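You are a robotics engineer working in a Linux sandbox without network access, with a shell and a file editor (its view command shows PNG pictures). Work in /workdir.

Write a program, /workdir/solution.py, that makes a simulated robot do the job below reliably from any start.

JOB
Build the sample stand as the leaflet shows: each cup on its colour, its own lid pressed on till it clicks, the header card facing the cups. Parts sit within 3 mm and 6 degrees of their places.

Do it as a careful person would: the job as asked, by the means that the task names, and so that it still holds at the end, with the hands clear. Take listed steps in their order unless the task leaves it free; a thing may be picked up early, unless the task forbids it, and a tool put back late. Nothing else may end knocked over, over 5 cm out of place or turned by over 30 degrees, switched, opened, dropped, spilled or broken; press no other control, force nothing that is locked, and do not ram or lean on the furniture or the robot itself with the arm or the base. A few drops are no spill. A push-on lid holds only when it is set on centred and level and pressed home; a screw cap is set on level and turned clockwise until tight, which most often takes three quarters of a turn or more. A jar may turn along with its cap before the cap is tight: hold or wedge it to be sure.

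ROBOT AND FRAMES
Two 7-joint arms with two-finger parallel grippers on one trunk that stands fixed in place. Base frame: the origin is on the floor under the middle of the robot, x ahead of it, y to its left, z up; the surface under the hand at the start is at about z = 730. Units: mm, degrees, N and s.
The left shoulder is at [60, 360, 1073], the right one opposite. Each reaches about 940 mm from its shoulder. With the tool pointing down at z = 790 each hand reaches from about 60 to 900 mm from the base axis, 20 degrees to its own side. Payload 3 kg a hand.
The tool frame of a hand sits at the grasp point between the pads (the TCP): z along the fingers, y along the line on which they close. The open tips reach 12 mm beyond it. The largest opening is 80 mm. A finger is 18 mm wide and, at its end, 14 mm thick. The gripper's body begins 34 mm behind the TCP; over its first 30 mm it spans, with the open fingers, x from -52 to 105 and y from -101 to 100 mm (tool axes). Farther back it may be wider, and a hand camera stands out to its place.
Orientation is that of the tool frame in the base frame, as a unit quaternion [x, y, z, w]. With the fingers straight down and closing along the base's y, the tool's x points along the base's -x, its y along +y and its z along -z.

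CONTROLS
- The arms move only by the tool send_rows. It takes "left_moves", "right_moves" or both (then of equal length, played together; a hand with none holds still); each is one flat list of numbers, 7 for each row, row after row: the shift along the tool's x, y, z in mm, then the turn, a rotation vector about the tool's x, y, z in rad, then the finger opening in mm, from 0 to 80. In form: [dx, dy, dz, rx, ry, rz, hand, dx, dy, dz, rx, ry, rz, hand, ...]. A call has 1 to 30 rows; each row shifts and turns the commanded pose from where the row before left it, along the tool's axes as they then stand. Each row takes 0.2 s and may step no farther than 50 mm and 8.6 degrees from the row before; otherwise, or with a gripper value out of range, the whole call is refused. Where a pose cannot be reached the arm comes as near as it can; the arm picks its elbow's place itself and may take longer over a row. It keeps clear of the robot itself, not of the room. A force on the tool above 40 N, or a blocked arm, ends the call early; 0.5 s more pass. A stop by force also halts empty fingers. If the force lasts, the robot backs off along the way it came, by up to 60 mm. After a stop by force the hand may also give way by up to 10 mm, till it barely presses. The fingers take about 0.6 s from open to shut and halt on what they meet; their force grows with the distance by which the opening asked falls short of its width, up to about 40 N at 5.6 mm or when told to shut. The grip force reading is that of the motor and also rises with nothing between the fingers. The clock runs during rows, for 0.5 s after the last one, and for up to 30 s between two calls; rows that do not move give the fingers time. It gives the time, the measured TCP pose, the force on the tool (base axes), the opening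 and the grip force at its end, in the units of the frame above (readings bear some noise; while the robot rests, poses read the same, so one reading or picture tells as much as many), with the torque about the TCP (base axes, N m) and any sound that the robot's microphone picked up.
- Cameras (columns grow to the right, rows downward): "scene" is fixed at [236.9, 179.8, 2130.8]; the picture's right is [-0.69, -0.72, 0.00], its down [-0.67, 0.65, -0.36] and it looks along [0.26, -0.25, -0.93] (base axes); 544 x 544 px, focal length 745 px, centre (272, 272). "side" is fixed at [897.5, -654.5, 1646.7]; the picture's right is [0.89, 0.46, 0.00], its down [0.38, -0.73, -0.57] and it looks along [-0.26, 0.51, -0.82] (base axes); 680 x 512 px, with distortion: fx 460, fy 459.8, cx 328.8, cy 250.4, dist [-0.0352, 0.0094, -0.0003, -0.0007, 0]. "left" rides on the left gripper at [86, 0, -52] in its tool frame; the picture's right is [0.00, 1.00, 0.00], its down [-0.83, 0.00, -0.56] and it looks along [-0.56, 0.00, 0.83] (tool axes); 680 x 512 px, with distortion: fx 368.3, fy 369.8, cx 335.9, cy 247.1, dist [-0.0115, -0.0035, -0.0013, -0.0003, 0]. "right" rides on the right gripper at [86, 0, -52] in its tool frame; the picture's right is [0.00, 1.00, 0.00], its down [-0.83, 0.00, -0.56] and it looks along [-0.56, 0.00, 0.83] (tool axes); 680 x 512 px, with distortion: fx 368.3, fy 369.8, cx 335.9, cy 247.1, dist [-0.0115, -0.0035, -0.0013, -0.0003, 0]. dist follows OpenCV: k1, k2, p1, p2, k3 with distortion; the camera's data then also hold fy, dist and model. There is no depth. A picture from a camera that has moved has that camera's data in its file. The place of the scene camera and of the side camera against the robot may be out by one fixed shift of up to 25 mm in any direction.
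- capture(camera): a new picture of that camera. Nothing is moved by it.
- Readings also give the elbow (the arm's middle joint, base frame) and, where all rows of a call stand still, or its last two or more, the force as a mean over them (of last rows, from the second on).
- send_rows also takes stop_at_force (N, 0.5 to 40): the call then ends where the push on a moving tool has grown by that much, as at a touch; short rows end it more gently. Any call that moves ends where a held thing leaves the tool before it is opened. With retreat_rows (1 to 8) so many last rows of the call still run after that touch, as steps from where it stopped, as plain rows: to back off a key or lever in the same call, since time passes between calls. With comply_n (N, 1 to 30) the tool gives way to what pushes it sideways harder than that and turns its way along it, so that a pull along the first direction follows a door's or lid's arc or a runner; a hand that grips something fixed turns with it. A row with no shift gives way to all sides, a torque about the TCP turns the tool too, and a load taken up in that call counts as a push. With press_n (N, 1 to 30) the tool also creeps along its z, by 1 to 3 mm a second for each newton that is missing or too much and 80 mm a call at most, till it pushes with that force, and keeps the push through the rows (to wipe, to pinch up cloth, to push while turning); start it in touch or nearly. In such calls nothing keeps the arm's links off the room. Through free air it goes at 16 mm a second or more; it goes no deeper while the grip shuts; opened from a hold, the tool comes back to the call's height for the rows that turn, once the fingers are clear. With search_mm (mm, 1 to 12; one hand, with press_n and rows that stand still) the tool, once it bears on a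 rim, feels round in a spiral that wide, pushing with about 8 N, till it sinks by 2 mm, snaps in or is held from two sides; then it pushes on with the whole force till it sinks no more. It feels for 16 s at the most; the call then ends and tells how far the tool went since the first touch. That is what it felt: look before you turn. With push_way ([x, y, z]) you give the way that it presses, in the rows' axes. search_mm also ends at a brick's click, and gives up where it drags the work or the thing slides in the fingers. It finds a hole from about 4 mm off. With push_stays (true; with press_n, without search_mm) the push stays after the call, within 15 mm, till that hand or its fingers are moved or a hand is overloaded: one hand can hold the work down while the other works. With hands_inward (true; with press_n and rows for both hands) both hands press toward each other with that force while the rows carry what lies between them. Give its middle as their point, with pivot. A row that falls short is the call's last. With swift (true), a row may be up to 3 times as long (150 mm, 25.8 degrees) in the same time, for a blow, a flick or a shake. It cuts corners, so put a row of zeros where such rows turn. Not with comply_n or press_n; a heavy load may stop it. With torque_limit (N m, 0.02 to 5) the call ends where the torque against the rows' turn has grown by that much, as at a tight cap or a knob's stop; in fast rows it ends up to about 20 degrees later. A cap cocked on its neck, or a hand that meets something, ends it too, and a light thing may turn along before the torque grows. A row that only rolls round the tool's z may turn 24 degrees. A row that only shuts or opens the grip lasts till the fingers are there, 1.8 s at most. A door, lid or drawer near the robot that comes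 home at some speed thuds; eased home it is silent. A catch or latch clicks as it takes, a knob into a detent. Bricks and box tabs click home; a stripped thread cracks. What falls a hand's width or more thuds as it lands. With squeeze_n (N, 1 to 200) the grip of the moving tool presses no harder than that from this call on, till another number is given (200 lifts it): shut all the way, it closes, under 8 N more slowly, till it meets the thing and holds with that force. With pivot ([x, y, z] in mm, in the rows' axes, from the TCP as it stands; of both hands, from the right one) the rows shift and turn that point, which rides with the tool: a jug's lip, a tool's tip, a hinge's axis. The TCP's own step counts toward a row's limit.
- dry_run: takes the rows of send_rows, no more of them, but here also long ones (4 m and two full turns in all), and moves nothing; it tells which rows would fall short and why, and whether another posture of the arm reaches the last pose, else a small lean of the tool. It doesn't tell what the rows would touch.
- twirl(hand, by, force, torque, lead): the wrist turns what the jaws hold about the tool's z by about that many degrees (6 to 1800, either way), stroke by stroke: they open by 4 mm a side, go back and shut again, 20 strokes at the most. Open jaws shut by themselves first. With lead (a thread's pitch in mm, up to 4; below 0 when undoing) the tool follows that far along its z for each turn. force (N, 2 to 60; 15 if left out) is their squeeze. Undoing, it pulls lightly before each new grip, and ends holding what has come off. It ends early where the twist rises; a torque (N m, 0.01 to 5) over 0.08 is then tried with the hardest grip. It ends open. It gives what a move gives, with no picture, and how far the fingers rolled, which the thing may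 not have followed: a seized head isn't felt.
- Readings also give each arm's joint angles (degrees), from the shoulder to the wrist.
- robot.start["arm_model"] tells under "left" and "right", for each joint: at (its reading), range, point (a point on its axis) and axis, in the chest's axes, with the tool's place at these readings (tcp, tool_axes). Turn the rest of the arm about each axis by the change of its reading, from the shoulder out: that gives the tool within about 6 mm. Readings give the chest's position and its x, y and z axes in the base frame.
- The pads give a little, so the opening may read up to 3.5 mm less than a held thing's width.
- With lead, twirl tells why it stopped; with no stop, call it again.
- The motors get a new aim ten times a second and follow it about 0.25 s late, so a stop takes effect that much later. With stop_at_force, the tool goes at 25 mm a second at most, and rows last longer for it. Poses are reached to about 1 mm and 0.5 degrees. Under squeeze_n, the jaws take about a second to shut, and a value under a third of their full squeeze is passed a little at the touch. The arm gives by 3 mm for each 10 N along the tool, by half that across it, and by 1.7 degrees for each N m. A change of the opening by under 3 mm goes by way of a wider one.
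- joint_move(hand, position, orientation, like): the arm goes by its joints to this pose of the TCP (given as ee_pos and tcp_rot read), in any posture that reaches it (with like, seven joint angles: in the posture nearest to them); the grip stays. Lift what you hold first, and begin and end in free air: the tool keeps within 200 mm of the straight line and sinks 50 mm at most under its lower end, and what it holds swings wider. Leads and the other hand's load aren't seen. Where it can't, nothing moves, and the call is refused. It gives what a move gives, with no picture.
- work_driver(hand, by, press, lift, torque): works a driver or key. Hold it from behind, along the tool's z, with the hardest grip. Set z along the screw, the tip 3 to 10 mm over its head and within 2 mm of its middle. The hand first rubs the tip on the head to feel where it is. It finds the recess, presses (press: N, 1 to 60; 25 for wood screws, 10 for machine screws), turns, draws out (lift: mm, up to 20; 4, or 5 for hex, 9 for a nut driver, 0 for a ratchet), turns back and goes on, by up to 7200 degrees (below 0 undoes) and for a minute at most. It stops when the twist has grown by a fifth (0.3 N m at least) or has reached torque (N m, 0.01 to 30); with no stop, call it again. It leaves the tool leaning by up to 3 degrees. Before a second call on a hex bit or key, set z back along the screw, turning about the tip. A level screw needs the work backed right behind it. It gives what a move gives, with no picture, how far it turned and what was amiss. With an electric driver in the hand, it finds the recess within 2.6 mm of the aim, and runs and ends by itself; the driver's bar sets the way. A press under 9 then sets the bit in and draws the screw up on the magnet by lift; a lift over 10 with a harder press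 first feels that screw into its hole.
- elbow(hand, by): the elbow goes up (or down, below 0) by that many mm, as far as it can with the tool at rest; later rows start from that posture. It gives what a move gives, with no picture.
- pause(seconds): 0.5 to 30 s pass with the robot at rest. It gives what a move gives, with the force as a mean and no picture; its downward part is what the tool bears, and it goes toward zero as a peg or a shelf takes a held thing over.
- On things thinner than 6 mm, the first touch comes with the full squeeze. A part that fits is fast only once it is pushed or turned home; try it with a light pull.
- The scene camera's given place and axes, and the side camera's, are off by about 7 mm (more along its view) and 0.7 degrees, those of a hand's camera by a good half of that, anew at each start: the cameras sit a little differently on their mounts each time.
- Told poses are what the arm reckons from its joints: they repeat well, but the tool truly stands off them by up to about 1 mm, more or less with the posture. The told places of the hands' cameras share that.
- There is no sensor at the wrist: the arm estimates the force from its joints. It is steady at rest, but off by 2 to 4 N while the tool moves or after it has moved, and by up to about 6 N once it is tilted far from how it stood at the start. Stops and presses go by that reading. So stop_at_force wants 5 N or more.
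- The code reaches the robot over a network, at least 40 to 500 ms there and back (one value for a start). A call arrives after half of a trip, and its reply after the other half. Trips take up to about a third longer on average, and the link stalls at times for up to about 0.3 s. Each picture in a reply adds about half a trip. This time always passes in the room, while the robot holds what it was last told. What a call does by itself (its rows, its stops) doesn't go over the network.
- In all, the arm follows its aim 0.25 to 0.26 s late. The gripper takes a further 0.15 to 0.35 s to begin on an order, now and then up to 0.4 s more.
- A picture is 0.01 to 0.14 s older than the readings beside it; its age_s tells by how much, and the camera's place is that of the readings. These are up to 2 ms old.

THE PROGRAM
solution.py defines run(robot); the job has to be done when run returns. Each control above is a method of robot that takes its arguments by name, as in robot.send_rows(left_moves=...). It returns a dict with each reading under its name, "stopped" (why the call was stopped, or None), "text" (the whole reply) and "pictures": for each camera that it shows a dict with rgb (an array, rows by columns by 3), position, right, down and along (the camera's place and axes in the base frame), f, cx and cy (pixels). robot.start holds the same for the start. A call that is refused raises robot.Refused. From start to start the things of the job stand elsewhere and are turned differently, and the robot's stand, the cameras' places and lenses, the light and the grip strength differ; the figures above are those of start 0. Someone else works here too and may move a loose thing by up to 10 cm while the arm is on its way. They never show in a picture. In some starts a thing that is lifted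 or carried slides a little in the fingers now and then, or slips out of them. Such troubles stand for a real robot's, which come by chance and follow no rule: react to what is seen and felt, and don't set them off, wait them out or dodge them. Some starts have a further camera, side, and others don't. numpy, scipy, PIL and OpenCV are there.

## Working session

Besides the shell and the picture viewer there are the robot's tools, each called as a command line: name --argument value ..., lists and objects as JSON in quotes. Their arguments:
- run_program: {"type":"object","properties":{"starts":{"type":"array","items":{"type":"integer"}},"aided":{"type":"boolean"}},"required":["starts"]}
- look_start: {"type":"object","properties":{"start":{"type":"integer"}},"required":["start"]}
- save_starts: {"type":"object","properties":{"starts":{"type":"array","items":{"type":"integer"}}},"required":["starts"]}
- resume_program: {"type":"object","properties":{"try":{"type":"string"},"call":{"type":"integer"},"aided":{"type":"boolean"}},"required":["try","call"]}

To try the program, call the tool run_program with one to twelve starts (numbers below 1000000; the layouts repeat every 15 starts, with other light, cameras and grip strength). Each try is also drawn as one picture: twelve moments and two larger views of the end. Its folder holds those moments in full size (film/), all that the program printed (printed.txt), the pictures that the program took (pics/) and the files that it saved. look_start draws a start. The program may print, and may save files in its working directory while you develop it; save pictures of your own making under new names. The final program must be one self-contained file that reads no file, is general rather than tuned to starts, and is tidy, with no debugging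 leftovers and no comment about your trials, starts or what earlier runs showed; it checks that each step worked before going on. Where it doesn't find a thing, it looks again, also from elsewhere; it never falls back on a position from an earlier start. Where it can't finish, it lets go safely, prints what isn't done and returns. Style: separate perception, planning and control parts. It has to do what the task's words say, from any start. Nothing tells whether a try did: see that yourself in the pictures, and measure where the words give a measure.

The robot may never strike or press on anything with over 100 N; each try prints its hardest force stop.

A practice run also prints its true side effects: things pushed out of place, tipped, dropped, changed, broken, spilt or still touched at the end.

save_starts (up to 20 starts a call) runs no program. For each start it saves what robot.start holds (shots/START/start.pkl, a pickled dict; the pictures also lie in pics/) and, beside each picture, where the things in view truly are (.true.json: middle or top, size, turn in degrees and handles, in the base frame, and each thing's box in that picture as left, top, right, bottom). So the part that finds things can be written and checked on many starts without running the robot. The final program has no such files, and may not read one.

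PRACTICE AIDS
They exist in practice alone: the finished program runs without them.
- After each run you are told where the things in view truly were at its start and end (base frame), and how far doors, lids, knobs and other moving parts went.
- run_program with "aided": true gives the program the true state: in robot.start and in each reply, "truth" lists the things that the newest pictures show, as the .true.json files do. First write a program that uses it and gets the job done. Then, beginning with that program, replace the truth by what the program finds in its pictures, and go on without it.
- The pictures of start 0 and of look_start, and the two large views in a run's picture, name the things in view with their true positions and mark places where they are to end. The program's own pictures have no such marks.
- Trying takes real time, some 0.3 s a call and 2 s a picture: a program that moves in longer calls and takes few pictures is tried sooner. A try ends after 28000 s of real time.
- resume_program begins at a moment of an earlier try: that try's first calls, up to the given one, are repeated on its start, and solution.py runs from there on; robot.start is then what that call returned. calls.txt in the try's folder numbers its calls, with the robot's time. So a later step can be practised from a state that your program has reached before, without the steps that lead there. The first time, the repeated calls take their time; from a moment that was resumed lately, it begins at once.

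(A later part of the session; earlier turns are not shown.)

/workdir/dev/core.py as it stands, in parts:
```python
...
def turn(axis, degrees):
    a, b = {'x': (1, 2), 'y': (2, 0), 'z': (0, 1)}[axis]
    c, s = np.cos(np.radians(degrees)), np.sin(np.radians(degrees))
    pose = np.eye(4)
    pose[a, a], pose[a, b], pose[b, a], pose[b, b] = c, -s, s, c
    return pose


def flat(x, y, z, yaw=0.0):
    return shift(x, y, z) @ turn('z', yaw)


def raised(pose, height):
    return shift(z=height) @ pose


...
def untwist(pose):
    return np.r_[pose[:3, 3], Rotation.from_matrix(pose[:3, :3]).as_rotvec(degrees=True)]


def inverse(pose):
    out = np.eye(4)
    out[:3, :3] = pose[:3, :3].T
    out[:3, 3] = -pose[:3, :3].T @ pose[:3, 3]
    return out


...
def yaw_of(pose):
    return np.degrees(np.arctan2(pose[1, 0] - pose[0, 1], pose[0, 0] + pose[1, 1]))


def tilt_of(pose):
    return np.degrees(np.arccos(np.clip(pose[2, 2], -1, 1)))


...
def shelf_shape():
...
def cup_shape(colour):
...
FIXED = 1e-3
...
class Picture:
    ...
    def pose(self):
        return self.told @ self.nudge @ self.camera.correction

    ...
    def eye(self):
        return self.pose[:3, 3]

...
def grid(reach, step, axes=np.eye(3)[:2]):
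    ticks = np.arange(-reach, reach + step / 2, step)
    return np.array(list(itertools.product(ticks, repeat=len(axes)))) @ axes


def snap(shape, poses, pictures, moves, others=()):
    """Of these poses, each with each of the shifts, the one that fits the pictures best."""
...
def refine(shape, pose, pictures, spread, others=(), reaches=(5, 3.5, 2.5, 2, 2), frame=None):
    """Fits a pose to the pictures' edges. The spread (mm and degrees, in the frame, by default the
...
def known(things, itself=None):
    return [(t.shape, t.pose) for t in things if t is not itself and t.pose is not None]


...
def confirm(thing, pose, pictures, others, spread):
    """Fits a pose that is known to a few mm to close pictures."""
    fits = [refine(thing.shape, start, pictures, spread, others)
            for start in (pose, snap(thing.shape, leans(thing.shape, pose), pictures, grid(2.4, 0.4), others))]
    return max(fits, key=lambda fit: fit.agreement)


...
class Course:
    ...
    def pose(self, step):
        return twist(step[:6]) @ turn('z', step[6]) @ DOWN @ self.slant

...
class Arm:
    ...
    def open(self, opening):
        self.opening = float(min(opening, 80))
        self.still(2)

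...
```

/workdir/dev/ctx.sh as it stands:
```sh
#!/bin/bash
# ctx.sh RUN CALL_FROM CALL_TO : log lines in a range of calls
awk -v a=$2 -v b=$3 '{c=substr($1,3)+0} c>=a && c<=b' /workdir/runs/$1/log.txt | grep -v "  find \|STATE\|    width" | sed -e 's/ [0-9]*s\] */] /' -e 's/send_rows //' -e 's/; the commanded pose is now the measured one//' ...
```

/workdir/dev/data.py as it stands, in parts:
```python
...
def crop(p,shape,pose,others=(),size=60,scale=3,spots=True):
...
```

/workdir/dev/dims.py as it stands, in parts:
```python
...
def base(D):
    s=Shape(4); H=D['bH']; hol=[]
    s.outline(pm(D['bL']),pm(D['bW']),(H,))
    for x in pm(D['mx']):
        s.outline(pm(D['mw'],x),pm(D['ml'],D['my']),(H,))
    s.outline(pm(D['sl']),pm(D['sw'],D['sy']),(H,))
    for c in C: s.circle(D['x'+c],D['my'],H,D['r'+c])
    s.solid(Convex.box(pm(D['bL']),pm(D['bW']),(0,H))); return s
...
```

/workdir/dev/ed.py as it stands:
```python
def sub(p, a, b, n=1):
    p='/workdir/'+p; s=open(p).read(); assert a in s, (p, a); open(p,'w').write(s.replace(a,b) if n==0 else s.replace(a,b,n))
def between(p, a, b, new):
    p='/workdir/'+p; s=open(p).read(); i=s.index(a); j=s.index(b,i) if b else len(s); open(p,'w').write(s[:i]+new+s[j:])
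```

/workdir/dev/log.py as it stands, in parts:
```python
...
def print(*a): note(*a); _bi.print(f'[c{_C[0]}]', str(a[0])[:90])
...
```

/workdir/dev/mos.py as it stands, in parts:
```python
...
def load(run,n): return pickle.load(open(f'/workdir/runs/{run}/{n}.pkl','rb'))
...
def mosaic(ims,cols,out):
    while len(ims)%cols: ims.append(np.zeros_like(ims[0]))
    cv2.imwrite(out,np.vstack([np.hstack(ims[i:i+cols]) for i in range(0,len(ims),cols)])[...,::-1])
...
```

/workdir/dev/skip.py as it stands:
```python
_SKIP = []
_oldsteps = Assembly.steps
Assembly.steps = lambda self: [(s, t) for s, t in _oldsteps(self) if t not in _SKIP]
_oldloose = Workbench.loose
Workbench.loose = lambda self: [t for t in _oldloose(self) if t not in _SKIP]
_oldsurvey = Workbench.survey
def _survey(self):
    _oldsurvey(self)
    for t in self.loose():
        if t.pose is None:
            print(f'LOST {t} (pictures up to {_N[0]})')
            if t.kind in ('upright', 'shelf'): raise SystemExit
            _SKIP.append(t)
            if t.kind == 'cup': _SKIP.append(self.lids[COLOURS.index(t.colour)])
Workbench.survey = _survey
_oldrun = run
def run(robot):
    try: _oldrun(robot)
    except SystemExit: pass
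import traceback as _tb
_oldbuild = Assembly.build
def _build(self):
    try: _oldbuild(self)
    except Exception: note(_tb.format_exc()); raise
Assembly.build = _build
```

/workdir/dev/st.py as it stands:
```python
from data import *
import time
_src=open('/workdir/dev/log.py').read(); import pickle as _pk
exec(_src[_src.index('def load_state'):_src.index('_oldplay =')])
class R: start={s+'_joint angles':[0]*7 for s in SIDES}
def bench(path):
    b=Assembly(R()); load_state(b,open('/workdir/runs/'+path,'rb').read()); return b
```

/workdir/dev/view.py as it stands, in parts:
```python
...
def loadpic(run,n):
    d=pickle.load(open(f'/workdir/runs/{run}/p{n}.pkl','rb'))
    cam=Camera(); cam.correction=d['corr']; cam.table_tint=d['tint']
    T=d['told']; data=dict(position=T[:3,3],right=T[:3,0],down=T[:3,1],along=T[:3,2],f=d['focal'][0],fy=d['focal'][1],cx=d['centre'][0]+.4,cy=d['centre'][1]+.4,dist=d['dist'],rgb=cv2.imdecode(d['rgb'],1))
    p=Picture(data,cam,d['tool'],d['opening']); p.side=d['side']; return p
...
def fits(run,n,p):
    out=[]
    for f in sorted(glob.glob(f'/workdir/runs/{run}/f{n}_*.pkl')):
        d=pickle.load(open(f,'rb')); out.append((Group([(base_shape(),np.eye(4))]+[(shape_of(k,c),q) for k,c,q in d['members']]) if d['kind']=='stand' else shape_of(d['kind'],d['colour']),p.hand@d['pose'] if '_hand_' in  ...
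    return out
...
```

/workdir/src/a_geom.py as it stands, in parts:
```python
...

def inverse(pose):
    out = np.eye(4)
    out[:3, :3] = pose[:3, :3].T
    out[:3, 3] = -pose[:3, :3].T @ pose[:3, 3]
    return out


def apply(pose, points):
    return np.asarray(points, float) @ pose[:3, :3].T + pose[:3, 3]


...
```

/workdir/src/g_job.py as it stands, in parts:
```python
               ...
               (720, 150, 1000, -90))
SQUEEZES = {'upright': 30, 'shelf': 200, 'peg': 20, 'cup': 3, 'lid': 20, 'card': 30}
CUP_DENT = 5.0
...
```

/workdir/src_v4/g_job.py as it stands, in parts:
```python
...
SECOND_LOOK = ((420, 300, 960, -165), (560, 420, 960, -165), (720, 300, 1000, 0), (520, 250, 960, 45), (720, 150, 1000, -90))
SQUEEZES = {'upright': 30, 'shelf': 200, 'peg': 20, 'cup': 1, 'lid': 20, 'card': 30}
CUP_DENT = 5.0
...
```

run_program --starts '[17,24]'

```text
start 17: the program ran to its end; ended at 1254 s after 651 calls; force stops 0; side effects: none; picture: runs/031_start17/film.png
truly, at the start (base frame, mm): sample stand base middle [589.0, 65.0, 741.0], turned -90.0 degrees; holed shelf middle [697.0, 74.0, 734.0], turned -93.0 degrees; wooden upright middle [469.0, 208.0, 758.0], turned 114.0 degrees; dark cross peg middle [419.0, 80.0, 734.0], turned -69.0 degrees; wooden upright middle [756.0, 309.0, 758.0], turned 41.0 degrees; dark cross peg middle [516.0, -223.0, 734.0], turned -82.0 degrees; header card middle [816.0, -211.0, 793.0], turned -101.0 degrees; yellow sample cup middle [370.0, 185.0, 751.0], turned -3.0 degrees; green sample cup middle [679.0, 475.0, 753.0], turned -168.0 degrees; red sample cup middle [477.0, 428.0, 755.0], turned -26.0 degrees; blue sample cup middle [659.0, 347.0, 758.0], turned -58.0 degrees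; black sample cup middle [853.0, 412.0, 762.0], turned 28.0 degrees; yellow cup lid middle [757.0, -310.0, 737.0], turned -84.0 degrees; green cup lid middle [602.0, -290.0, 737.0], turned -21.0 degrees; red cup lid middle [671.0, -193.0, 737.0], turned 73.0 degrees; blue cup lid middle [363.0, -53.0, 737.0], turned 76.0 degrees
truly, at the end (base frame, mm): sample stand base middle [589.0, 65.0, 741.0], turned -90.0 degrees; holed shelf middle [582.0, 66.0, 772.0], turned -90.0 degrees; wooden upright middle [582.0, -110.0, 768.0], turned 90.0 degrees; dark cross peg middle [582.0, 242.0, 781.0], turned 90.0 degrees; wooden upright middle [581.0, 242.0, 768.0], turned 90.0 degrees; dark cross peg middle [583.0, -110.0, 781.0], turned -90.0 degrees; header card middle [816.0, -211.0, 793.0], turned -101.0 degrees; yellow sample cup middle [581.0, 199.0, 773.0], turned 15.0 degrees; green sample cup middle [582.0, 141.0, 775.0], turned -164.0 degrees; red sample cup middle [581.0, 78.0, 777.0], turned -25.0 degrees; blue sample cup middle [583.0, 11.0, 780.0], turned -59.0 degrees; black sample cup middle [853.0, 412.0, 762.0], turned 28.0 degrees; yellow cup lid middle [757.0, -310.0, 737.0], turned -84.0 degrees; green cup lid middle [602.0, -290.0, 737.0], turned -21.0 degrees; red cup lid middle [671.0, -193.0, 737.0], turned 73.0 degrees; blue cup lid middle [363.0, -53.0, 737.0], turned 76.0 degrees
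[c282] Trouble: the blue cup is not in the fingers as it was taken.
[c360] Trouble: the blue cup is not where it was.
[c432] Trouble: the blue cup is not where it was.
[c503] Trouble: the blue cup is not where it was.
[c575] Trouble: the blue cup is not where it was.
[c647] Trouble: the blue cup is not where it was.
[c651] Not in place: blue cup, black cup, yellow lid, green lid, red lid, blue lid, black lid, ca

start 24: the program ran to its end; ended at 1275 s after 752 calls; force stops 0; side effects: ss cup red broken; picture: runs/031_start24/film.png
truly, at the start (base frame, mm): sample stand base middle [613.0, 61.0, 741.0], turned -92.0 degrees; holed shelf middle [712.0, 65.0, 734.0], turned -90.0 degrees; wooden upright middle [780.0, 113.0, 758.0], turned -146.0 degrees; dark cross peg middle [726.0, -176.0, 734.0], turned -179.0 degrees; wooden upright middle [507.0, 161.0, 758.0], turned 85.0 degrees; dark cross peg middle [501.0, -48.0, 734.0], turned -118.0 degrees; header card middle [842.0, -241.0, 793.0], turned -88.0 degrees; yellow sample cup middle [803.0, 435.0, 751.0], turned -156.0 degrees; green sample cup middle [500.0, 275.0, 753.0], turned 36.0 degrees; red sample cup middle [787.0, 329.0, 755.0], turned -24.0 degrees; blue sample cup middle [599.0, 397.0, 758.0], turned -74.0 degrees; black sample cup middle [695.0, 333.0, 762.0], turned 125.0 degrees; yellow cup lid middle [474.0, -139.0, 737.0], turned 72.0 degrees; green cup lid middle [489.0, -277.0, 737.0], turned -99.0 degrees; red cup lid middle [633.0, -204.0, 737.0], turned 83.0 degrees; blue cup lid middle [737.0, -266.0, 737.0], turned 53.0 degrees
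truly, at the end (base frame, mm): sample stand base middle [613.0, 61.0, 741.0], turned -92.0 degrees; holed shelf middle [606.0, 62.0, 772.0], turned -92.0 degrees; wooden upright middle [613.0, 237.0, 768.0], turned 88.0 degrees; dark cross peg middle [614.0, 237.0, 781.0], turned -93.0 degrees; wooden upright middle [599.0, -115.0, 768.0], turned 88.0 degrees; dark cross peg middle [598.0, -114.0, 781.0], turned -93.0 degrees; header card middle [842.0, -241.0, 793.0], turned -88.0 degrees; yellow sample cup middle [612.0, 194.0, 773.0], turned -168.0 degrees; green sample cup middle [609.0, 136.0, 775.0], turned 16.0 degrees; red sample cup middle [607.0, 73.0, 777.0], turned -83.0 degrees; blue sample cup middle [450.0, -3.0, 758.0], turned 148.0 degrees; black sample cup middle [695.0, 333.0, 762.0], turned 125.0 degrees; yellow cup lid middle [474.0, -139.0, 737.0], turned 72.0 degrees; green cup lid middle [489.0, -277.0, 737.0], turned -99.0 degrees; red cup lid middle [633.0, -204.0, 737.0], turned 83.0 degrees; blue cup lid middle [737.0, -266.0, 737.0], turned 53.0 degrees
[c168] Trouble: the fingers missed the peg.
[c363] Trouble: the blue cup is not in the fingers as it was taken.
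[c458] Trouble: the blue cup is not in the fingers as it was taken.
[c536] Trouble: the blue cup is not where it was.
[c606] Trouble: the blue cup is not where it was.
[c677] Trouble: the blue cup is not where it was.
[c748] Trouble: the blue cup is not where it was.
[c752] Not in place: blue cup, black cup, yellow lid, green lid, red lid, blue lid, black lid, ca
```

```bash
cd /workdir; grep -n "TAKE.*cup\|shut\|lifted\|crack\|heard" runs/031_start24/log.txt | grep -A3 "cup" | cut -c1-170 | head -40; dev/ctx.sh 031_start17 262 362 170
```

```text
180:[c260 p63 682s] TAKE yellow cup left cost 0.0 at [803. 435. 769.] lean 0 roll -36 w 40.8 55   [-148.5, 44.8, 125.5, 151.3, -39.2, 64.8, 5.8]
185:[c274 p64 718s]   shut 36.1 1.6
188:[c276 p65 722s]   lifted yellow cup 36.1 2.3
206:[c291 p69 772s] TAKE green cup left cost 0.0 at [500. 274. 772.] lean 0 roll -19 w 45.4 59   [-44.6, 50.3, 65.3, 117.2, -58.6, 54.9, -39.3]
210:[c301 p70 793s]   shut 40.6 2.1
215:[c303 p71 796s]   lifted green cup 40.4 1.6
231:[c314 p74 827s] TAKE red cup left cost 0.0 at [787. 328. 775.] lean 0 roll 16 w 50.0 64   [-36.8, 51.4, 64.2, 113.7, -58.3, 56.0, -35.1]
235:[c323 p75 844s]   pause {'seconds': 1.0} heard: crack
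236:[c326 p75 851s]   shut 44.9 0.2
239:[c328 p76 854s]   lifted red cup 45.2 1.9
257:[c343 p80 890s] TAKE blue cup left cost 0.0 at [599. 397. 781.] lean 0 roll -19 w 52.8 67   [-27.9, 53.1, 63.2, 108.5, -58.1, 57.9, -30.6]
262:[c352 p81 908s]   shut 47.6 0.7
265:[c354 p82 912s]   lifted blue cup 47.6 1.1
305:[c444 p105 1112s] TAKE blue cup left cost 0.0 at [453.  -0. 781.] lean 0 roll -48 w 52.8 67   [-38.6, -26.9, 13.3, 153.1, 7.6, 53.5, -31.6]
309:[c453 p106 1131s]   shut 49.0 3.1
314:[c455 p107 1136s]   lifted blue cup 48.5 2.0
340:[c533 p129 1319s] TAKE blue cup left cost 0.0 at [449.  -2. 781.] lean 0 roll -48 w 52.8 67   [-15.5, -26.9, -9.8, 153.6, -5.5, 53.2, -21.0]
364:[c603 p148 1474s] TAKE blue cup left cost 0.0 at [451.  -3. 781.] lean 0 roll -47 w 52.8 67   [-18.3, -26.8, -6.9, 153.6, -3.7, 53.4, -22.2]
389:[c674 p167 1635s] TAKE blue cup left cost 0.0 at [451.  -3. 781.] lean 0 roll -47 w 52.8 67   [-23.6, -26.7, -1.6, 153.8, -0.5, 52.9, -25.0]
414:[c745 p186 1796s] TAKE blue cup left cost 0.0 at [451.  -3. 781.] lean 0 roll -47 w 52.8 67   [-27.1, -26.9, 1.9, 154.2, 1.1, 52.4, -25.9]
[c263 p63] see blue cup agree 0.86/202 moved [-0.18 0.07 0.03 0. 0. -0. ]
[c265 p63] settle [ 0.53 -0.39 -0.09 0.08 -0.4 -0.33]
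[c266 p63] feel short -0.21 F [1.7 1.8 2.1]
[c267 p63] {'squeeze_n': 3} stopped in row 1 (left hand): the held thing left the tool
[c270 p63] shut 48.0 1.5
[c272 p64] hand blue cup agree 0.73/193 moved [-0.01 -0.15 -0.08 -0.06 0.08 -0. ]
[c272 p64] lifted blue cup 47.8 2.1
[c275 p65] hand blue cup agree 0.70/192 moved [-0.01 -0.05 -0.17 -0.09 -0.01 -0. ]
[c278 p66] hand blue cup agree 0.75/192 moved [-0.01 0.06 0.1 0.09 0.03 0. ]
[c278 p66] follow stand agree 0.85/421 moved [ 0.05 0.01 0.37 0.01 -0. -0.21]
[c278 p66] see shelf agree 0.62/99 moved [ 0.43 0.05 -0. -0. -0. -0.07]
[c280 p66] settle [ 0.14 -0.19 0.66 0. 0.33 -0.33]
[c281 p66] {'stop_at_force': 6.0} stopped in row 8 (left hand): the held thing left the tool
[c281 p66] feel short 11.84 F [-0.8 0.4 1.7]
[c282 p67] hand blue cup agree 0.24/178 moved [-0. 0.02 0.25 0.05 -0.08 -0. ]
[c282 p67] Trouble: the blue cup is not in the fingers as it was taken.
[c284 p68] still held False
[c286 p69] still held False
[c288 p70] still held False
[c294 p70] SWING True left [-26.2, 76.3, 93.5, 95.6, -75.9, 92.3, -125.1]
[c311 p74] SWING True left [35.6, -41.9, -43.6, 159.0, -32.7, 58.6, 18.7]
[c354 p88] see blue cup agree 0.69/641 moved [ 1.23 0.35 0.18 -0.08 -0.5 -0.01]
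[c354 p88] see blue cup agree 0.68/642 moved [ 0.41 -0.51 -0.36 -0.29 -0.5 0. ]
[c354 p88] see blue cup agree 0.39/664 moved [ 0.24 -0.13 0.18 -0.25 0.25 0.04]
[c354 p88] see shelf agree 0.93/5299 moved [ 0.42 -0.18 0.52 -0.04 0.05 0.19]
[c354 p88] see yellow cup agree 0.84/1657 moved [ 0.35 -0.2 0.56 0.08 -0.13 -0.02]
[c354 p88] see green cup agree 0.89/1771 moved [ 0.5 -0.23 0.64 -0.07 -0.2 0.02]
[c354 p88] see red cup agree 0.72/1903 moved [ 0.63 -0.16 -0.03 -0.04 0.08 -0. ]
[c354 p88] see upright agree 0.82/814 moved [ 0.61 0.32 0.01 0.36 -0.12 0.22]
[c354 p88] see upright agree 0.84/1027 moved [ 0.39 -0.13 -0.05 0.07 -0.03 -0.01]
[c354 p88] see peg agree 0.85/880 moved [ 0.4 -0.82 -0.52 -0.35 -0.14 0.3 ]
[c354 p88] see peg agree 0.91/963 moved [ 0.29 0.08 -0.91 -0.02 -0.04 0.02]
[c357 p88] TAKE blue cup left cost 0.0 at [582. 11. 804.] lean 0 roll -26 w 52.8 67 [-0.4, -29.2, -24.9, 153.8, -14.6, 53.6, -13.9]
[c360 p89] see blue cup agree 0.24/176 moved [-0.04 0.03 0.07 0. -0. -0.06]
[c360 p89] Trouble: the blue cup is not where it was.
[c360 p89] still held False
[c360 p89] still held False
[c360 p89] still held False
```

```bash
cd /workdir/dev; python3 view.py 031_start17 66 67 68 89; cp /tmp/v.png /tmp/a.png; cd ..; dev/ctx.sh 031_start24 350 365 150;  dev/ctx.sh 031_start24 448 460 150; dev/ctx.sh 031_start24 530 537 150
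```

```text
[c350 p81] feel short -0.52 F [-0.5 0.7 -1.9]
[c351 p81] {'squeeze_n': 3} stopped in row 1 (left hand): the held thing left the tool
[c352 p81] shut 47.6 0.7
[c354 p82] hand blue cup agree 0.46/195 moved [ 0. 0.03 -0.04 0.22 -0.28 0. ]
[c354 p82] lifted blue cup 47.6 1.1
[c357 p83] hand blue cup agree 0.42/195 moved [ 0. 0.06 0.02 -0.23 0.17 -0. ]
[c360 p84] hand blue cup agree 0.46/194 moved [ 0. 0.14 -0.12 -0.18 -0.25 -0. ]
[c360 p84] follow stand agree 0.80/386 moved [ 0.17 0.14 0.04 0. -0. 0.15]
[c360 p84] see shelf agree 0.88/100 moved [ 0.17 0.01 0. -0. -0. -0.21]
[c361 p84] settle [ 0.05 -0.37 -0.47 -0.26 -0.13 -0.06]
[c362 p84] feel short -0.02 F [1.2 0.8 0.7]
[c363 p85] hand blue cup agree 0.37/154 moved [ 0. 0.14 -0.09 -0.34 -0.18 -0. ]
[c363 p85] Trouble: the blue cup is not in the fingers as it was taken.
[c365 p86] still held True
[c449 p106] settle [-0.09 -0.01 -0.13 -0. -0. 0.03]
[c450 p106] feel short -0.07 F [0.8 0.7 1.1]
[c453 p106] shut 49.0 3.1
[c454 p106] {} stopped in row 2 (left hand): the held thing left the tool
[c454 p106] SLIP blue cup at [453. -0. 744.] base frame [ 68. -157. 15.] w 48.5
[c455 p107] hand blue cup agree 0.48/192 moved [-0.09 0.05 11.44 -0.38 0.44 -0. ]
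[c455 p107] lifted blue cup 48.5 2.0
[c458 p108] hand blue cup agree 0.12/192 moved [ 0. 0.12 0.42 -0.07 0.04 0. ]
[c458 p108] Trouble: the blue cup is not in the fingers as it was taken.
[c460 p109] still held False
[c530 p129] see shelf agree 0.93/7013 moved [ 0.36 0.06 0.26 0.12 -0.06 -0.16]
[c530 p129] see yellow cup agree 0.88/1576 moved [ 0.19 0.25 0.43 0.01 -0.17 -0.02]
[c530 p129] see green cup agree 0.92/1800 moved [ 0.08 0.14 0.58 -0.12 -0.09 -0.02]
[c530 p129] see red cup agree 0.64/2144 moved [-0.13 -0.04 0.48 0.02 0. 0.01]
[c530 p129] see upright agree 0.80/812 moved [ 0.24 0.06 -0.25 -0.12 0.13 0.21]
[c530 p129] see upright agree 0.86/1050 moved [-0.13 -0.15 -0.05 -0.11 0.02 0.03]
[c530 p129] see peg agree 0.90/1188 moved [-0.35 0.14 -0.68 -0.1 0.39 0.1 ]
[c530 p129] see peg agree 0.92/794 moved [ 0.37 0.21 -0.87 -0.1 -0.07 -0.09]
[c533 p129] TAKE blue cup left cost 0.0 at [449. -2. 781.] lean 0 roll -48 w 52.8 67 [-15.5, -26.9, -9.8, 153.6, -5.5, 53.2, -21.0]
[c536 p130] see blue cup agree 0.53/202 moved [ 0.36 -0.18 0.03 -0. -0. 0. ]
[c536 p130] Trouble: the blue cup is not where it was.
[c536 p130] still held False
[c536 p130] still held False
[c536 p130] still held False
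```

View /tmp/a.png

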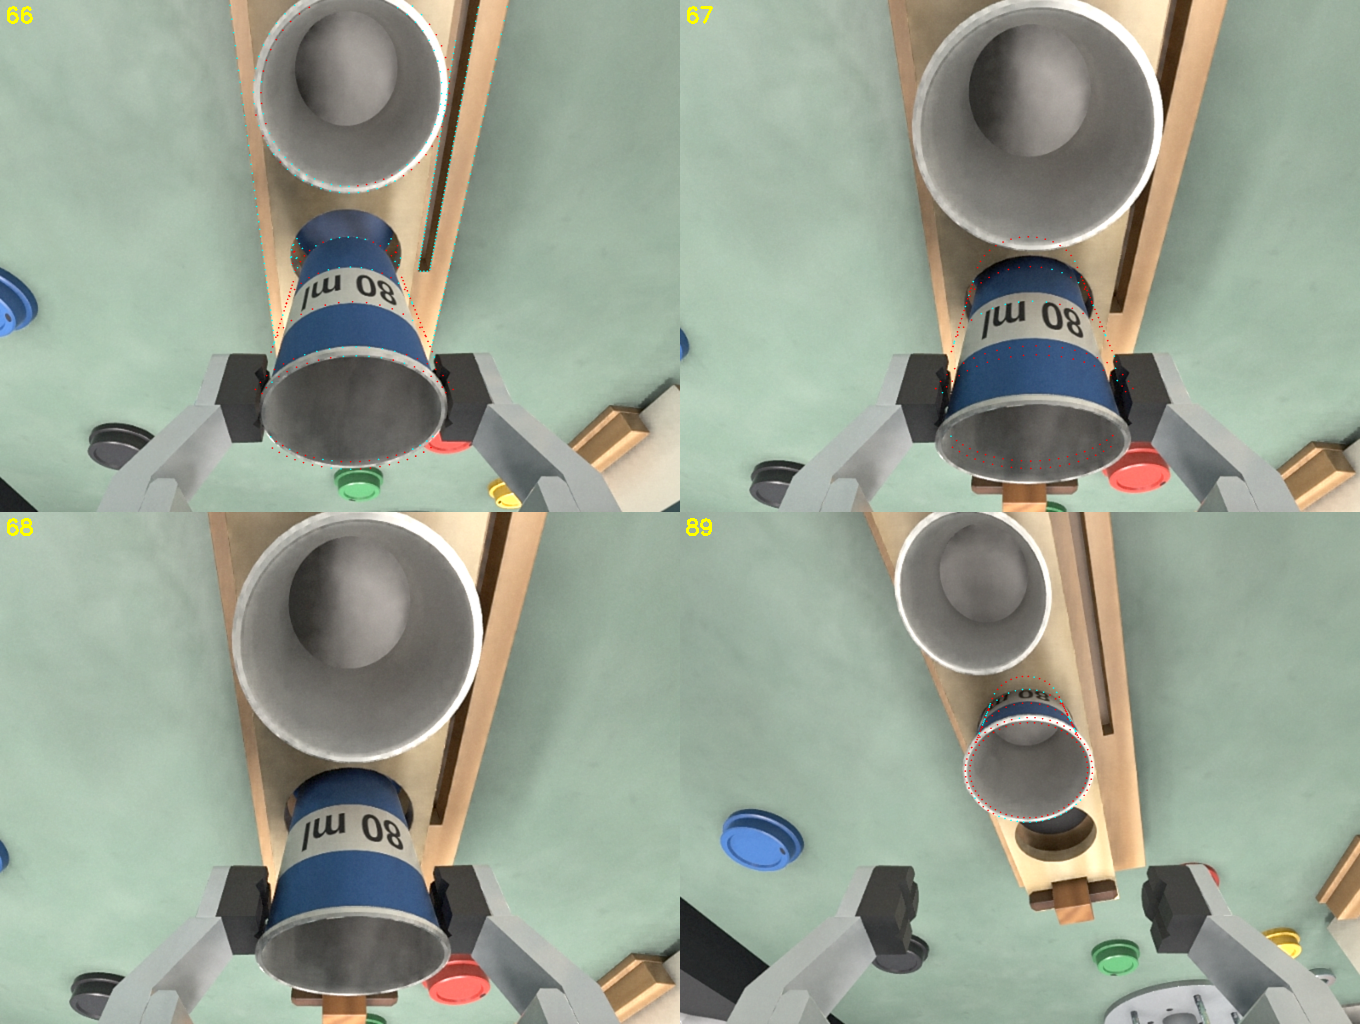

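```bash
cd /workdir/dev; cat > t27.py <<'EOF'
from view import *
ims=[]
for run,n in (('031_start17',63),('031_start17',89),('031_start24',81),('031_start24',130),('031_start24',106),('031_start24',82)):
    p=loadpic(run,n); F=fits(run,n,p); s,q=F[0]
    ims.append(crop(p,s,q,[],size=110 if n==82 else 80,scale=3,spots=False)); ims[-1]=cv2.resize(ims[-1],(480,480))
    if n!=82:
      for sp in ((3,3,8,3,3,FIXED),):
        st=snap(s,[q],[p],grid(12,1,np.eye(3))); f=refine(s,st,[p],sp); print(run,n,round(f.agreement,2),untwist(inverse(q)@f.pose), p.eye)
mosaic(ims,3,'/tmp/v.png')
EOF
python3 t27.py
```

```text
031_start17 63 0.86 [-0.05  0.06  0.02  0.07  0.06 -0.  ] [653.49 436.45 903.62]
031_start17 89 0.3 [-2.54  1.11  3.51  0.41 -0.21 -0.  ] [600.68  98.41 925.21]
031_start24 81 0.82 [-0.11  0.15  0.09  0.16  0.12 -0.  ] [561.39 471.97 894.37]
031_start24 130 0.59 [-1.33 -2.77 -3.06 -0.97  0.35 -0.  ] [512.8   51.3  894.79]
031_start24 106 0.86 [ 0.   -0.14  0.14 -0.08 -0.03 -0.  ] [516.5  54.4 893.3]
```

View /tmp/v.png

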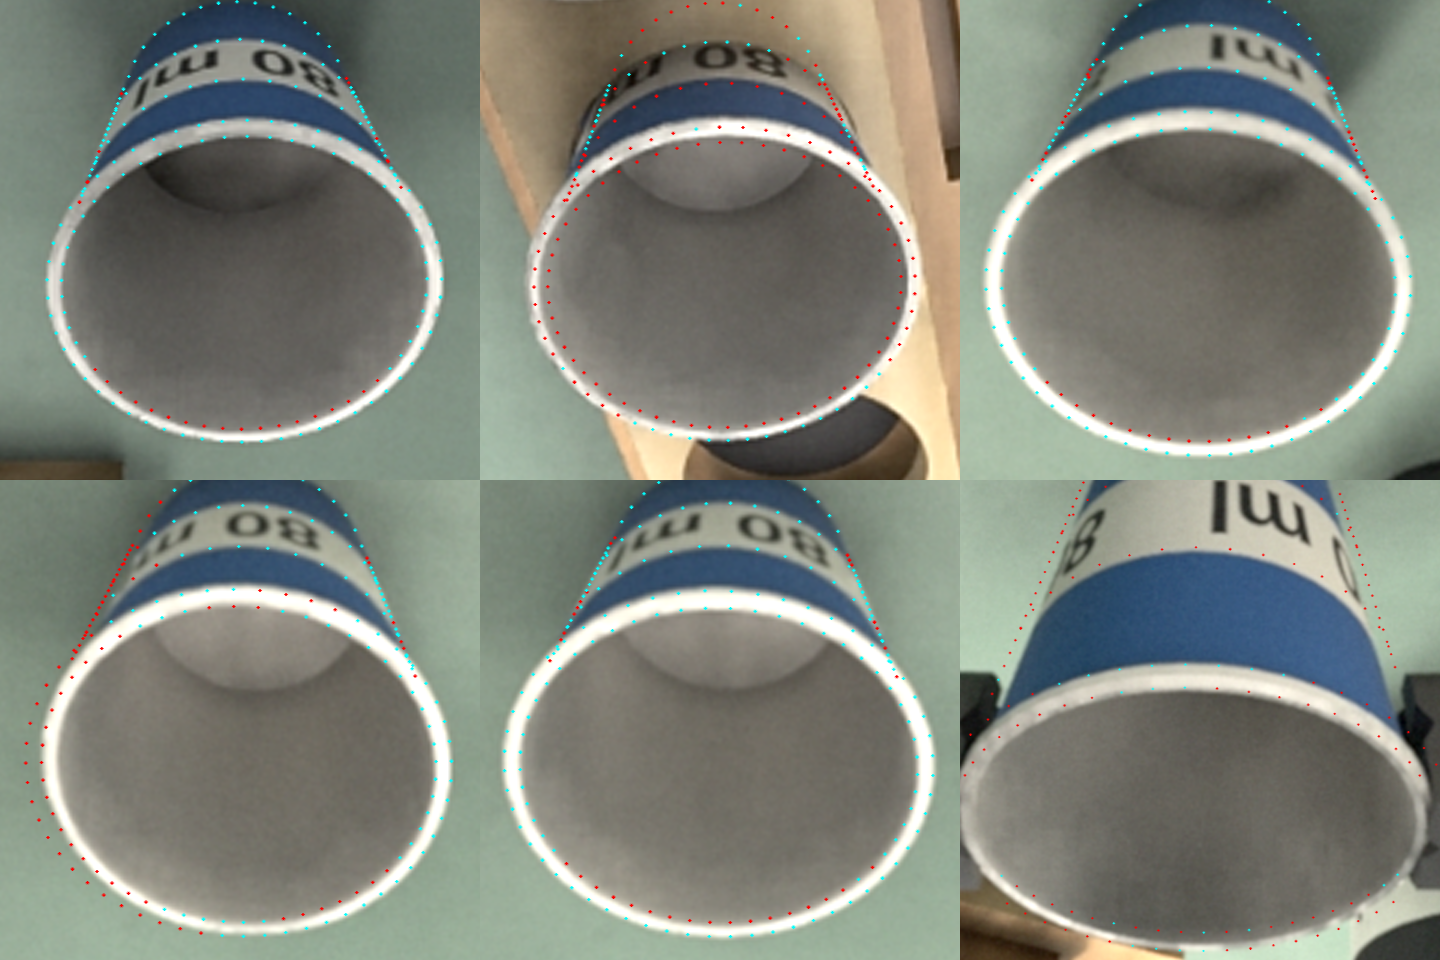

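```bash
cd /workdir/dev; cat > t28.py <<'EOF'
from view import *
class Oval(Squeezed):
    def __init__(s,shape,sx,sy): super().__init__(shape,sy); s.scale=np.array([sx,sy,1.])
def test(run,ns,colour,pose,others=()):
    ps=[loadpic(run,n) for n in ns]; s=cup_shape(colour); R=[]
    for sx,sy in [(1,1)]+[(a,b) for a in (1,1.02,1.04,1.06) for b in (0.92,0.94,0.96,0.98,1.0)]:
        for yaw in range(0,180,20) if sx!=sy else [0]:
            o=Oval(s,sx,sy); f=refine(o,pose@turn('z',yaw),ps,(3,3,.4,FIXED,FIXED,FIXED),others); R.append((round(f.agreement,2),sx,sy,round(yaw_of(f.pose)),f.pose[:3,3].round(1)))
    print(run,ns,'round',R[0]); [print('   ',r) for r in sorted(R,key=lambda r:-r[0])[:3]]
for run,n,ns in (('031_start17',89,[89]),('031_start17',89,[71,72,73,74]),('031_start24',130,[130]),('031_start24',130,[112,113,114,115])):
    p=loadpic(run,n); s,q=fits(run,n,p)[0]
    oth=[(shelf_shape(),flat(582,65.5,767.5,-90))] if '17' in run else []
    test(run,ns,'blue',q,oth)
EOF
python3 t28.py; cd ..; grep -h "see .* cup" runs/030_start*/log.txt | awk '{print $7}' | cut -d/ -f1 | sort -n | awk '{a[NR]=$1} END{for(i=1;i<=20;i++) printf "%s ", a[int(NR*i/20)]; print "min", a[1], NR}'; grep "TAKE black cup\|see black cup\|Trouble" runs/030_start18/log.txt | head -12 | cut -c1-140
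```

```text
031_start17 [89] round (np.float64(0.29), 1, 1, -90, array([582.5,  10.8, 751.9]))
    (np.float64(0.35), 1.06, 0.98, -10, array([582.2,  10.8, 751.8]))
    (np.float64(0.35), 1.06, 1.0, -10, array([582.3,  10.7, 751.9]))
    (np.float64(0.34), 1.06, 0.96, 10, array([582.5,  10.6, 751.9]))
031_start17 [71, 72, 73, 74] round (np.float64(0.33), 1, 1, -90, array([582.4,  10.7, 752.1]))
    (np.float64(0.36), 1.06, 0.98, -10, array([582.3,  10.5, 751.5]))
    (np.float64(0.36), 1.06, 1.0, -90, array([582.4,  10.6, 751.8]))
    (np.float64(0.35), 1.02, 0.96, -10, array([582.3,  10.4, 752. ]))
031_start24 [130] round (np.float64(0.55), 1, 1, -1, array([449.4,  -2.5, 729.5]))
    (np.float64(0.8), 1, 0.96, 59, array([450.1,  -2.9, 729.5]))
    (np.float64(0.76), 1.02, 0.96, 59, array([449.9,  -3.2, 729.3]))
    (np.float64(0.72), 1, 0.96, 39, array([450. ,  -2.7, 729.5]))
031_start24 [112, 113, 114, 115] round (np.float64(0.78), 1, 1, -1, array([449.3,  -2.3, 730. ]))
    (np.float64(0.92), 1, 0.94, 59, array([450.3,  -3. , 730.1]))
    (np.float64(0.92), 1, 0.96, 39, array([449.8,  -2.9, 730. ]))
    (np.float64(0.92), 1, 0.96, 59, array([450. ,  -2.8, 730.1]))
agree agree agree agree agree agree agree agree agree agree agree agree agree agree agree agree agree agree agree agree min agree 227
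[c226 p68 556s] TAKE black cup left cost 0.0 at [480. 228. 790.] lean 0 roll -87 w 56.0 70  
[c228 p69 564s]   see black cup agree 0.87/208 moved [ 0.05  0.38 -0.06  0.   -0.   -0.01]
[c238 p71 585s] Trouble: the black cup is not in the fingers as it was taken.
[c284 p90 741s] TAKE black cup left cost 0.0 at [479. 224. 790.] lean 0 roll 78 w 56.0 70  
[c286 p91 747s]   see black cup agree 0.07/207 moved [-2.83  0.18 -0.01 -0.   -0.   -0.  ]
[c286 p91 747s] Trouble: the black cup is not where it was.
[c352 p119 1028s] TAKE black cup left cost 0.0 at [506. 314. 790.] lean 0 roll -84 w 56.0 70  
[c354 p120 1039s]   see black cup agree 0.92/205 moved [-0.29 -0.55 -0.31  0.   -0.   -0.  ]
[c373 p125 1091s]   see black cup agree 0.78/167 moved [ 0.19 -0.16 -0.61  0.04 -0.02 -0.  ]
[c394 p130 1150s] Trouble: the yellow cup is not where it was.
[c397 p131 1166s] Trouble: the yellow lid is not in the fingers as it was taken.
[c400 p132 1174s] Trouble: the yellow lid is not in the fingers as it was taken.
```

```bash
cd /workdir/dev; cat > t29.py <<'EOF'
from st import *
from view import loadpic
b=bench('031_start17/state_354.pkl'); cup=b.cups[3]
print(cup.pose, b.level, b.base.pose[:3,3], tilt_of(cup.pose))
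ims=[]
ps=[loadpic('031_start17',n) for n in (71,72,73,74,89)]
oth=known(b.things,cup)
for p in ps:
    ims.append(cv2.resize(crop(p,cup.shape,cup.pose,oth,size=80,scale=3,spots=False),(400,400)))
for z in (-4,-2,0,2,4,6,8):
    f=confirm(cup,raised(cup.pose,z),ps[:4],oth,(3,3,.3,.3,.3,FIXED)); print(z,round(f.agreement,2),f.pose[:3,3])
ims.append(cv2.resize(crop(ps[0],b.cups[2].shape,b.cups[2].pose,known(b.things,b.cups[2]),size=80,scale=3,spots=False),(400,400)))
mosaic(ims,3,'/tmp/v.png')
EOF
python3 t29.py
```

```text
[[  0.     0.98   0.   582.4 ]
 [ -0.99   0.     0.01  10.69]
 [  0.01  -0.     1.01 751.71]
 [  0.     0.     0.     1.  ]] 729.5835800280342 [588.67  66.03 729.58] 0.0
-4 0.36 [582.42  10.81 748.18]
-2 0.38 [582.43  10.66 749.59]
0 0.39 [582.38  10.33 751.88]
2 0.37 [582.4   11.06 752.93]
4 0.3 [583.35  13.28 755.38]
6 0.24 [582.44  10.71 757.78]
8 0.23 [582.38  11.02 759.67]
```

View /tmp/v.png

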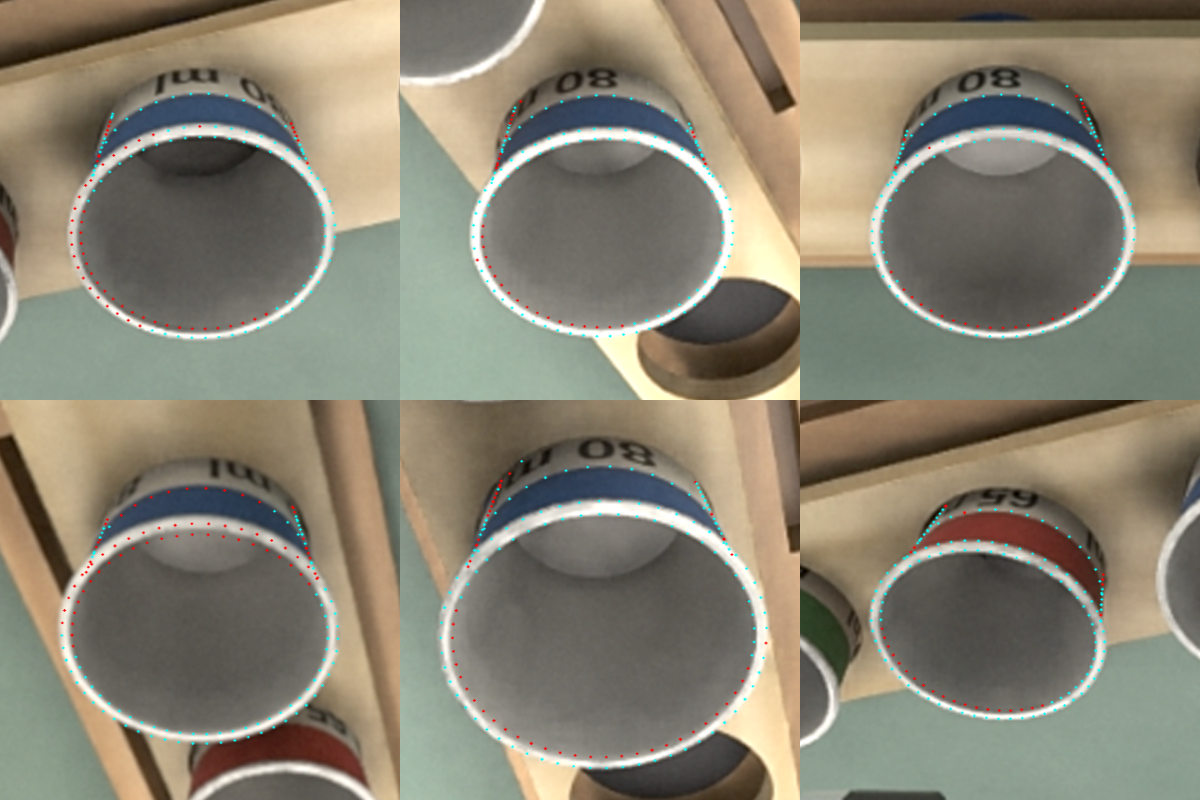

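```bash
cd /workdir/dev; cat > t30.py <<'EOF'
from view import *
for run,pat in (('030_start13','f9[345]_see_stand'),('030_start25','f89_see_stand'),('030_start12','f79_see_cup'),('030_start18','f130_see_cup'),('030_start21','f115_see_stand'),('030_start21','f148_see_cup'),('030_start22','f176_see_stand'),('030_start16','f38_see_stand'),('030_start24','f35_see_stand'),('031_start24','f130_see_cup'),('031_start24','f82_hand_cup'),('031_start24','f85_hand_cup'),('031_start17','f66_follow_stand'),('031_start17','f66_hand_cup'),('030_start22','f117_hand_cup'),('030_start22','f117_see_stand')):
    for f in sorted(glob.glob(f'/workdir/runs/{run}/{pat}.pkl')):
        d=pickle.load(open(f,'rb')); m=[np.abs(np.linalg.svd(q[:3,:3])[1]-1).max() for k,c,q in d['members'] or []]
        print(run,f.split('/')[-1],'%.1e'%np.abs(np.linalg.svd(d['start'][:3,:3])[1]-1).max(),'members %.1e'%max(m or [0]))
EOF
python3 t30.py
```

```text
030_start13 f94_see_stand.pkl 1.2e-02 members 1.6e-02
030_start13 f95_see_stand.pkl 3.5e-02 members 1.6e-02
030_start25 f89_see_stand.pkl 4.9e-03 members 2.0e-02
030_start12 f79_see_cup.pkl 2.2e-05 members 0.0e+00
030_start18 f130_see_cup.pkl 1.2e-09 members 0.0e+00
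030_start21 f115_see_stand.pkl 1.3e-02 members 5.0e-02
030_start21 f148_see_cup.pkl 7.2e-08 members 0.0e+00
030_start22 f176_see_stand.pkl 6.6e-06 members 2.9e-06
030_start16 f38_see_stand.pkl 6.9e-12 members 2.5e-13
030_start24 f35_see_stand.pkl 3.1e-12 members 1.4e-12
031_start24 f130_see_cup.pkl 1.1e-16 members 0.0e+00
031_start24 f82_hand_cup.pkl 0.0e+00 members 0.0e+00
031_start24 f85_hand_cup.pkl 2.9e-15 members 0.0e+00
031_start17 f66_follow_stand.pkl 2.6e-03 members 1.1e-02
031_start17 f66_hand_cup.pkl 2.3e-15 members 0.0e+00
030_start22 f117_hand_cup.pkl 2.2e-15 members 0.0e+00
030_start22 f117_see_stand.pkl 1.2e-11 members 2.0e-11
```

```bash
cd /workdir/dev; python3 - <<'EOF'
from ed import *
between('src/a_geom.py','def inverse(pose):','def apply(','''def inverse(pose):
    return np.linalg.inv(pose)


''')
sub('src/g_job.py',"'cup': 3,","'cup': 1,")
EOF
./build.sh dev/log.py dev/skip.py; cd ..; dev/ctx.sh 031_start24 160 170 150; grep -c "BACK OUT" runs/031*/log.txt; grep "SWING\|NOT REACHED\|dry_run" runs/031_start*/log.txt | cut -c1-200 | head -20
```

```text
[c160 p37] TAKE peg right cost 6.0 at [ 725. -154. 743.] lean 0 roll 65 w 8.8 38 [-11.5, 34.8, 36.2, 113.2, -32.6, 40.1, 47.8]
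[c163 p38] see peg agree 0.96/162 moved [ 0.23 -0.03 0.15 -0. -0. 0.08]
[c166 p38] settle [ 0.22 -0.2 -0.28 0.31 -0.15 -0.02]
[c167 p38] feel short -0.92 F [ 1.7 -1.1 1.3]
[c168 p38] shut 0.0 25.3
[c168 p38] Trouble: the fingers missed the peg.
[c168 p38] still held False
[c168 p38] still held False
[c168 p38] still held False
runs/031_start17/log.txt:0
runs/031_start24/log.txt:1
runs/031_start17/log.txt:[c186 p45 543s]   SWING True left [77.1, -38.8, -50.1, 158.2, -36.2, 54.8, -48.7]
runs/031_start17/log.txt:[c208 p50 624s]   SWING True left [-67.6, 40.9, 68.2, 104.0, -42.1, 65.1, -74.8]
runs/031_start17/log.txt:[c294 p70 879s]   SWING True left [-26.2, 76.3, 93.5, 95.6, -75.9, 92.3, -125.1]
runs/031_start17/log.txt:[c311 p74 918s]   SWING True left [35.6, -41.9, -43.6, 159.0, -32.7, 58.6, 18.7]
runs/031_start17/log.txt:[c415 p103 1126s]   SWING True right [-0.7, 11.5, -3.4, 114.6, 0.9, 53.7, -4.5]
runs/031_start17/log.txt:[c524 p131 1419s]   SWING True right [-7.4, -28.1, -17.7, 153.8, -10.6, 53.4, -17.0]
runs/031_start17/log.txt:[c598 p150 1600s]   SWING True left [35.9, -41.7, -43.6, 158.8, -32.7, 58.7, 19.0]
runs/031_start24/log.txt:[c174 p38 452s]   SWING True right [51.9, 38.3, -44.2, 88.6, 28.8, 65.1, 76.3]
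runs/031_start24/log.txt:[c262 p63 688s]   SWING True left [-40.3, 58.5, 60.7, 67.1, -49.1, 79.6, -60.2]
runs/031_start24/log.txt:[c380 p87 982s]   SWING True left [-23.7, 64.6, 82.8, 91.6, -64.3, 82.9, -115.4]
runs/031_start24/log.txt:[c397 p91 1012s]   SWING True left [-35.6, -35.9, 30.1, 160.1, 21.6, 53.8, -23.5]
runs/031_start24/log.txt:[c407 p94 1026s]   SWING True left [-10.7, 11.6, 7.1, 114.5, -1.7, 54.0, -2.6]
runs/031_start24/log.txt:[c519 p125 1262s]   SWING True right [-9.7, 11.6, 6.0, 114.5, -1.5, 53.8, -2.9]
runs/031_start24/log.txt:[c623 p152 1518s]   SWING True right [15.5, -0.3, 26.0, 133.5, 0.2, 46.8, -18.6]
runs/031_start24/log.txt:[c731 p182 1739s]   SWING True right [-9.2, 11.6, 5.7, 114.5, -1.7, 53.9, -2.7]
```

```bash
cd /workdir; for f in runs/02[5-9]_*/log.txt runs/03*/log.txt; do awk -v f=$(echo $f | cut -d/ -f2) '/TAKE peg/{s=$0; sub(/.*TAKE peg/,"",s); sub(/\[-?[0-9.]*,.*/,"",s); t=1} t&&/ shut /{w=$(NF-1)} t&&/ hand peg/{m=$0; sub(/.*agree/,"",m); print f,s,"shut",w,m; t=0} t&&/Trouble/{print f,s,"shut",w,"TROUBLE"; t=0}' $f; done | sed 's/  */ /g' | awk '!/ w 8.8 23 shut/' | cut -c1-170
```

```text
027_start13 right cost 7.8 at [ 708. -274. 743.] lean 0 roll 142 w 8.8 33 shut 8.3 1.00/49 moved [-1.01 0.06 -0.25 -0.03 0.15 -0.03]
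027_start13 right cost 5.0 at [ 771. -266. 743.] lean 0 roll -35 w 8.8 29 shut 8.5 1.00/47 moved [ 1.2 0.05 -0.74 -0.03 -0.24 -0.1 ]
027_start19 right cost 23.5 at [ 904. -248. 746.] lean 44 roll -170 w 8.8 29 rough shut 8.1 0.79/76 moved [ 0.38 0.08 0.7 -0.12 0.32 0.07]
027_start19 right cost 8.4 at [ 877. -269. 744.] lean 10 roll -10 w 8.8 23 rough shut 8.1 TROUBLE
027_start22 right cost 21.5 at [ 912. -152. 746.] lean 39 roll 169 w 55.8 72 rough shut 55.4 0.34/122 moved [ 7.77 0.03 -3.58 0.08 -12.64 -0.1 ]
030_start13 right cost 5.0 at [ 771. -267. 743.] lean 0 roll -34 w 8.8 29 shut 8.5 0.85/48 moved [ 0.11 -0.14 0.49 0.04 -0.06 0.24]
030_start16 right cost 7.6 at [ 685. -144. 742.] lean 0 roll -43 w 8.8 33 shut 8.5 0.76/54 moved [ 0.08 -0.12 1.03 -0. -1.48 0.45]
030_start16 right cost 9.7 at [509. 130. 745.] lean 20 roll 64 w 55.8 74 rough shut 54.9 0.16/126 moved [ 0.01 0. 0.05 0.04 0.36 -0.03]
030_start17 left cost 3.0 at [439. 87. 742.] lean 0 roll 84 w 8.8 29 shut 8.3 0.77/124 moved [ 0.6 0.15 0.65 -0.27 0.6 0.36]
030_start19 right cost 24.3 at [ 904. -248. 746.] lean 44 roll -170 w 8.8 29 rough shut 8.1 0.75/76 moved [-0.16 -0.08 1.67 -0.01 -3.36 0.04]
030_start21 right cost 19.3 at [ 921. -314. 745.] lean 28 roll 161 w 8.8 38 rough shut 8.0 0.53/77 moved [ 0.02 0.04 1.99 0.06 -0.88 -0.14]
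030_start21 left cost 2.5 at [377. 289. 742.] lean 0 roll -132 w 8.8 26 shut 8.5 0.73/93 moved [ 0.34 0.15 0.05 -0.02 2.56 0.11]
030_start22 right cost 21.5 at [ 912. -152. 746.] lean 39 roll 169 w 55.8 72 rough shut 55.4 0.30/128 moved [-0.03 0.02 0.23 0.04 -0.66 -0.04]
030_start25 right cost 4.1 at [ 592. -212. 742.] lean 0 roll 95 w 8.8 26 shut 8.2 0.82/45 moved [ 0.05 -0.05 0.17 0.01 -1.19 0.05]
030_start5 right cost 4.7 at [ 794. -192. 744.] lean 10 roll -39 w 55.8 70 rough shut 55.4 0.99/126 moved [-0.11 -0.02 -0.12 0.01 1.05 -0.03]
030_start5 right cost 7.0 at [ 675. -377. 745.] lean 20 roll -11 w 8.8 26 rough shut 8.2 0.85/91 moved [ 0.56 -0.04 0.71 0.09 0.8 0.04]
031_start17 left cost 3.0 at [441. 88. 743.] lean 0 roll 84 w 8.8 29 shut 8.3 0.85/129 moved [ 0.19 -0.08 0.74 -0.1 3.23 0.02]
031_start24 right cost 8.7 at [521. -59. 743.] lean 0 roll -88 w 8.8 29 shut 8.3 0.76/97 moved [ 0.76 0.05 -0.65 0.07 1.14 -0.62]
031_start24 right cost 6.0 at [ 725. -154. 743.] lean 0 roll 65 w 8.8 38 shut 0.0 TROUBLE
031_start24 right cost 4.7 at [ 740. -168. 743.] lean 0 roll 77 w 8.8 26 shut 8.3 0.91/95 moved [0.1 0.02 0. 0.02 0.7 0.07]
```

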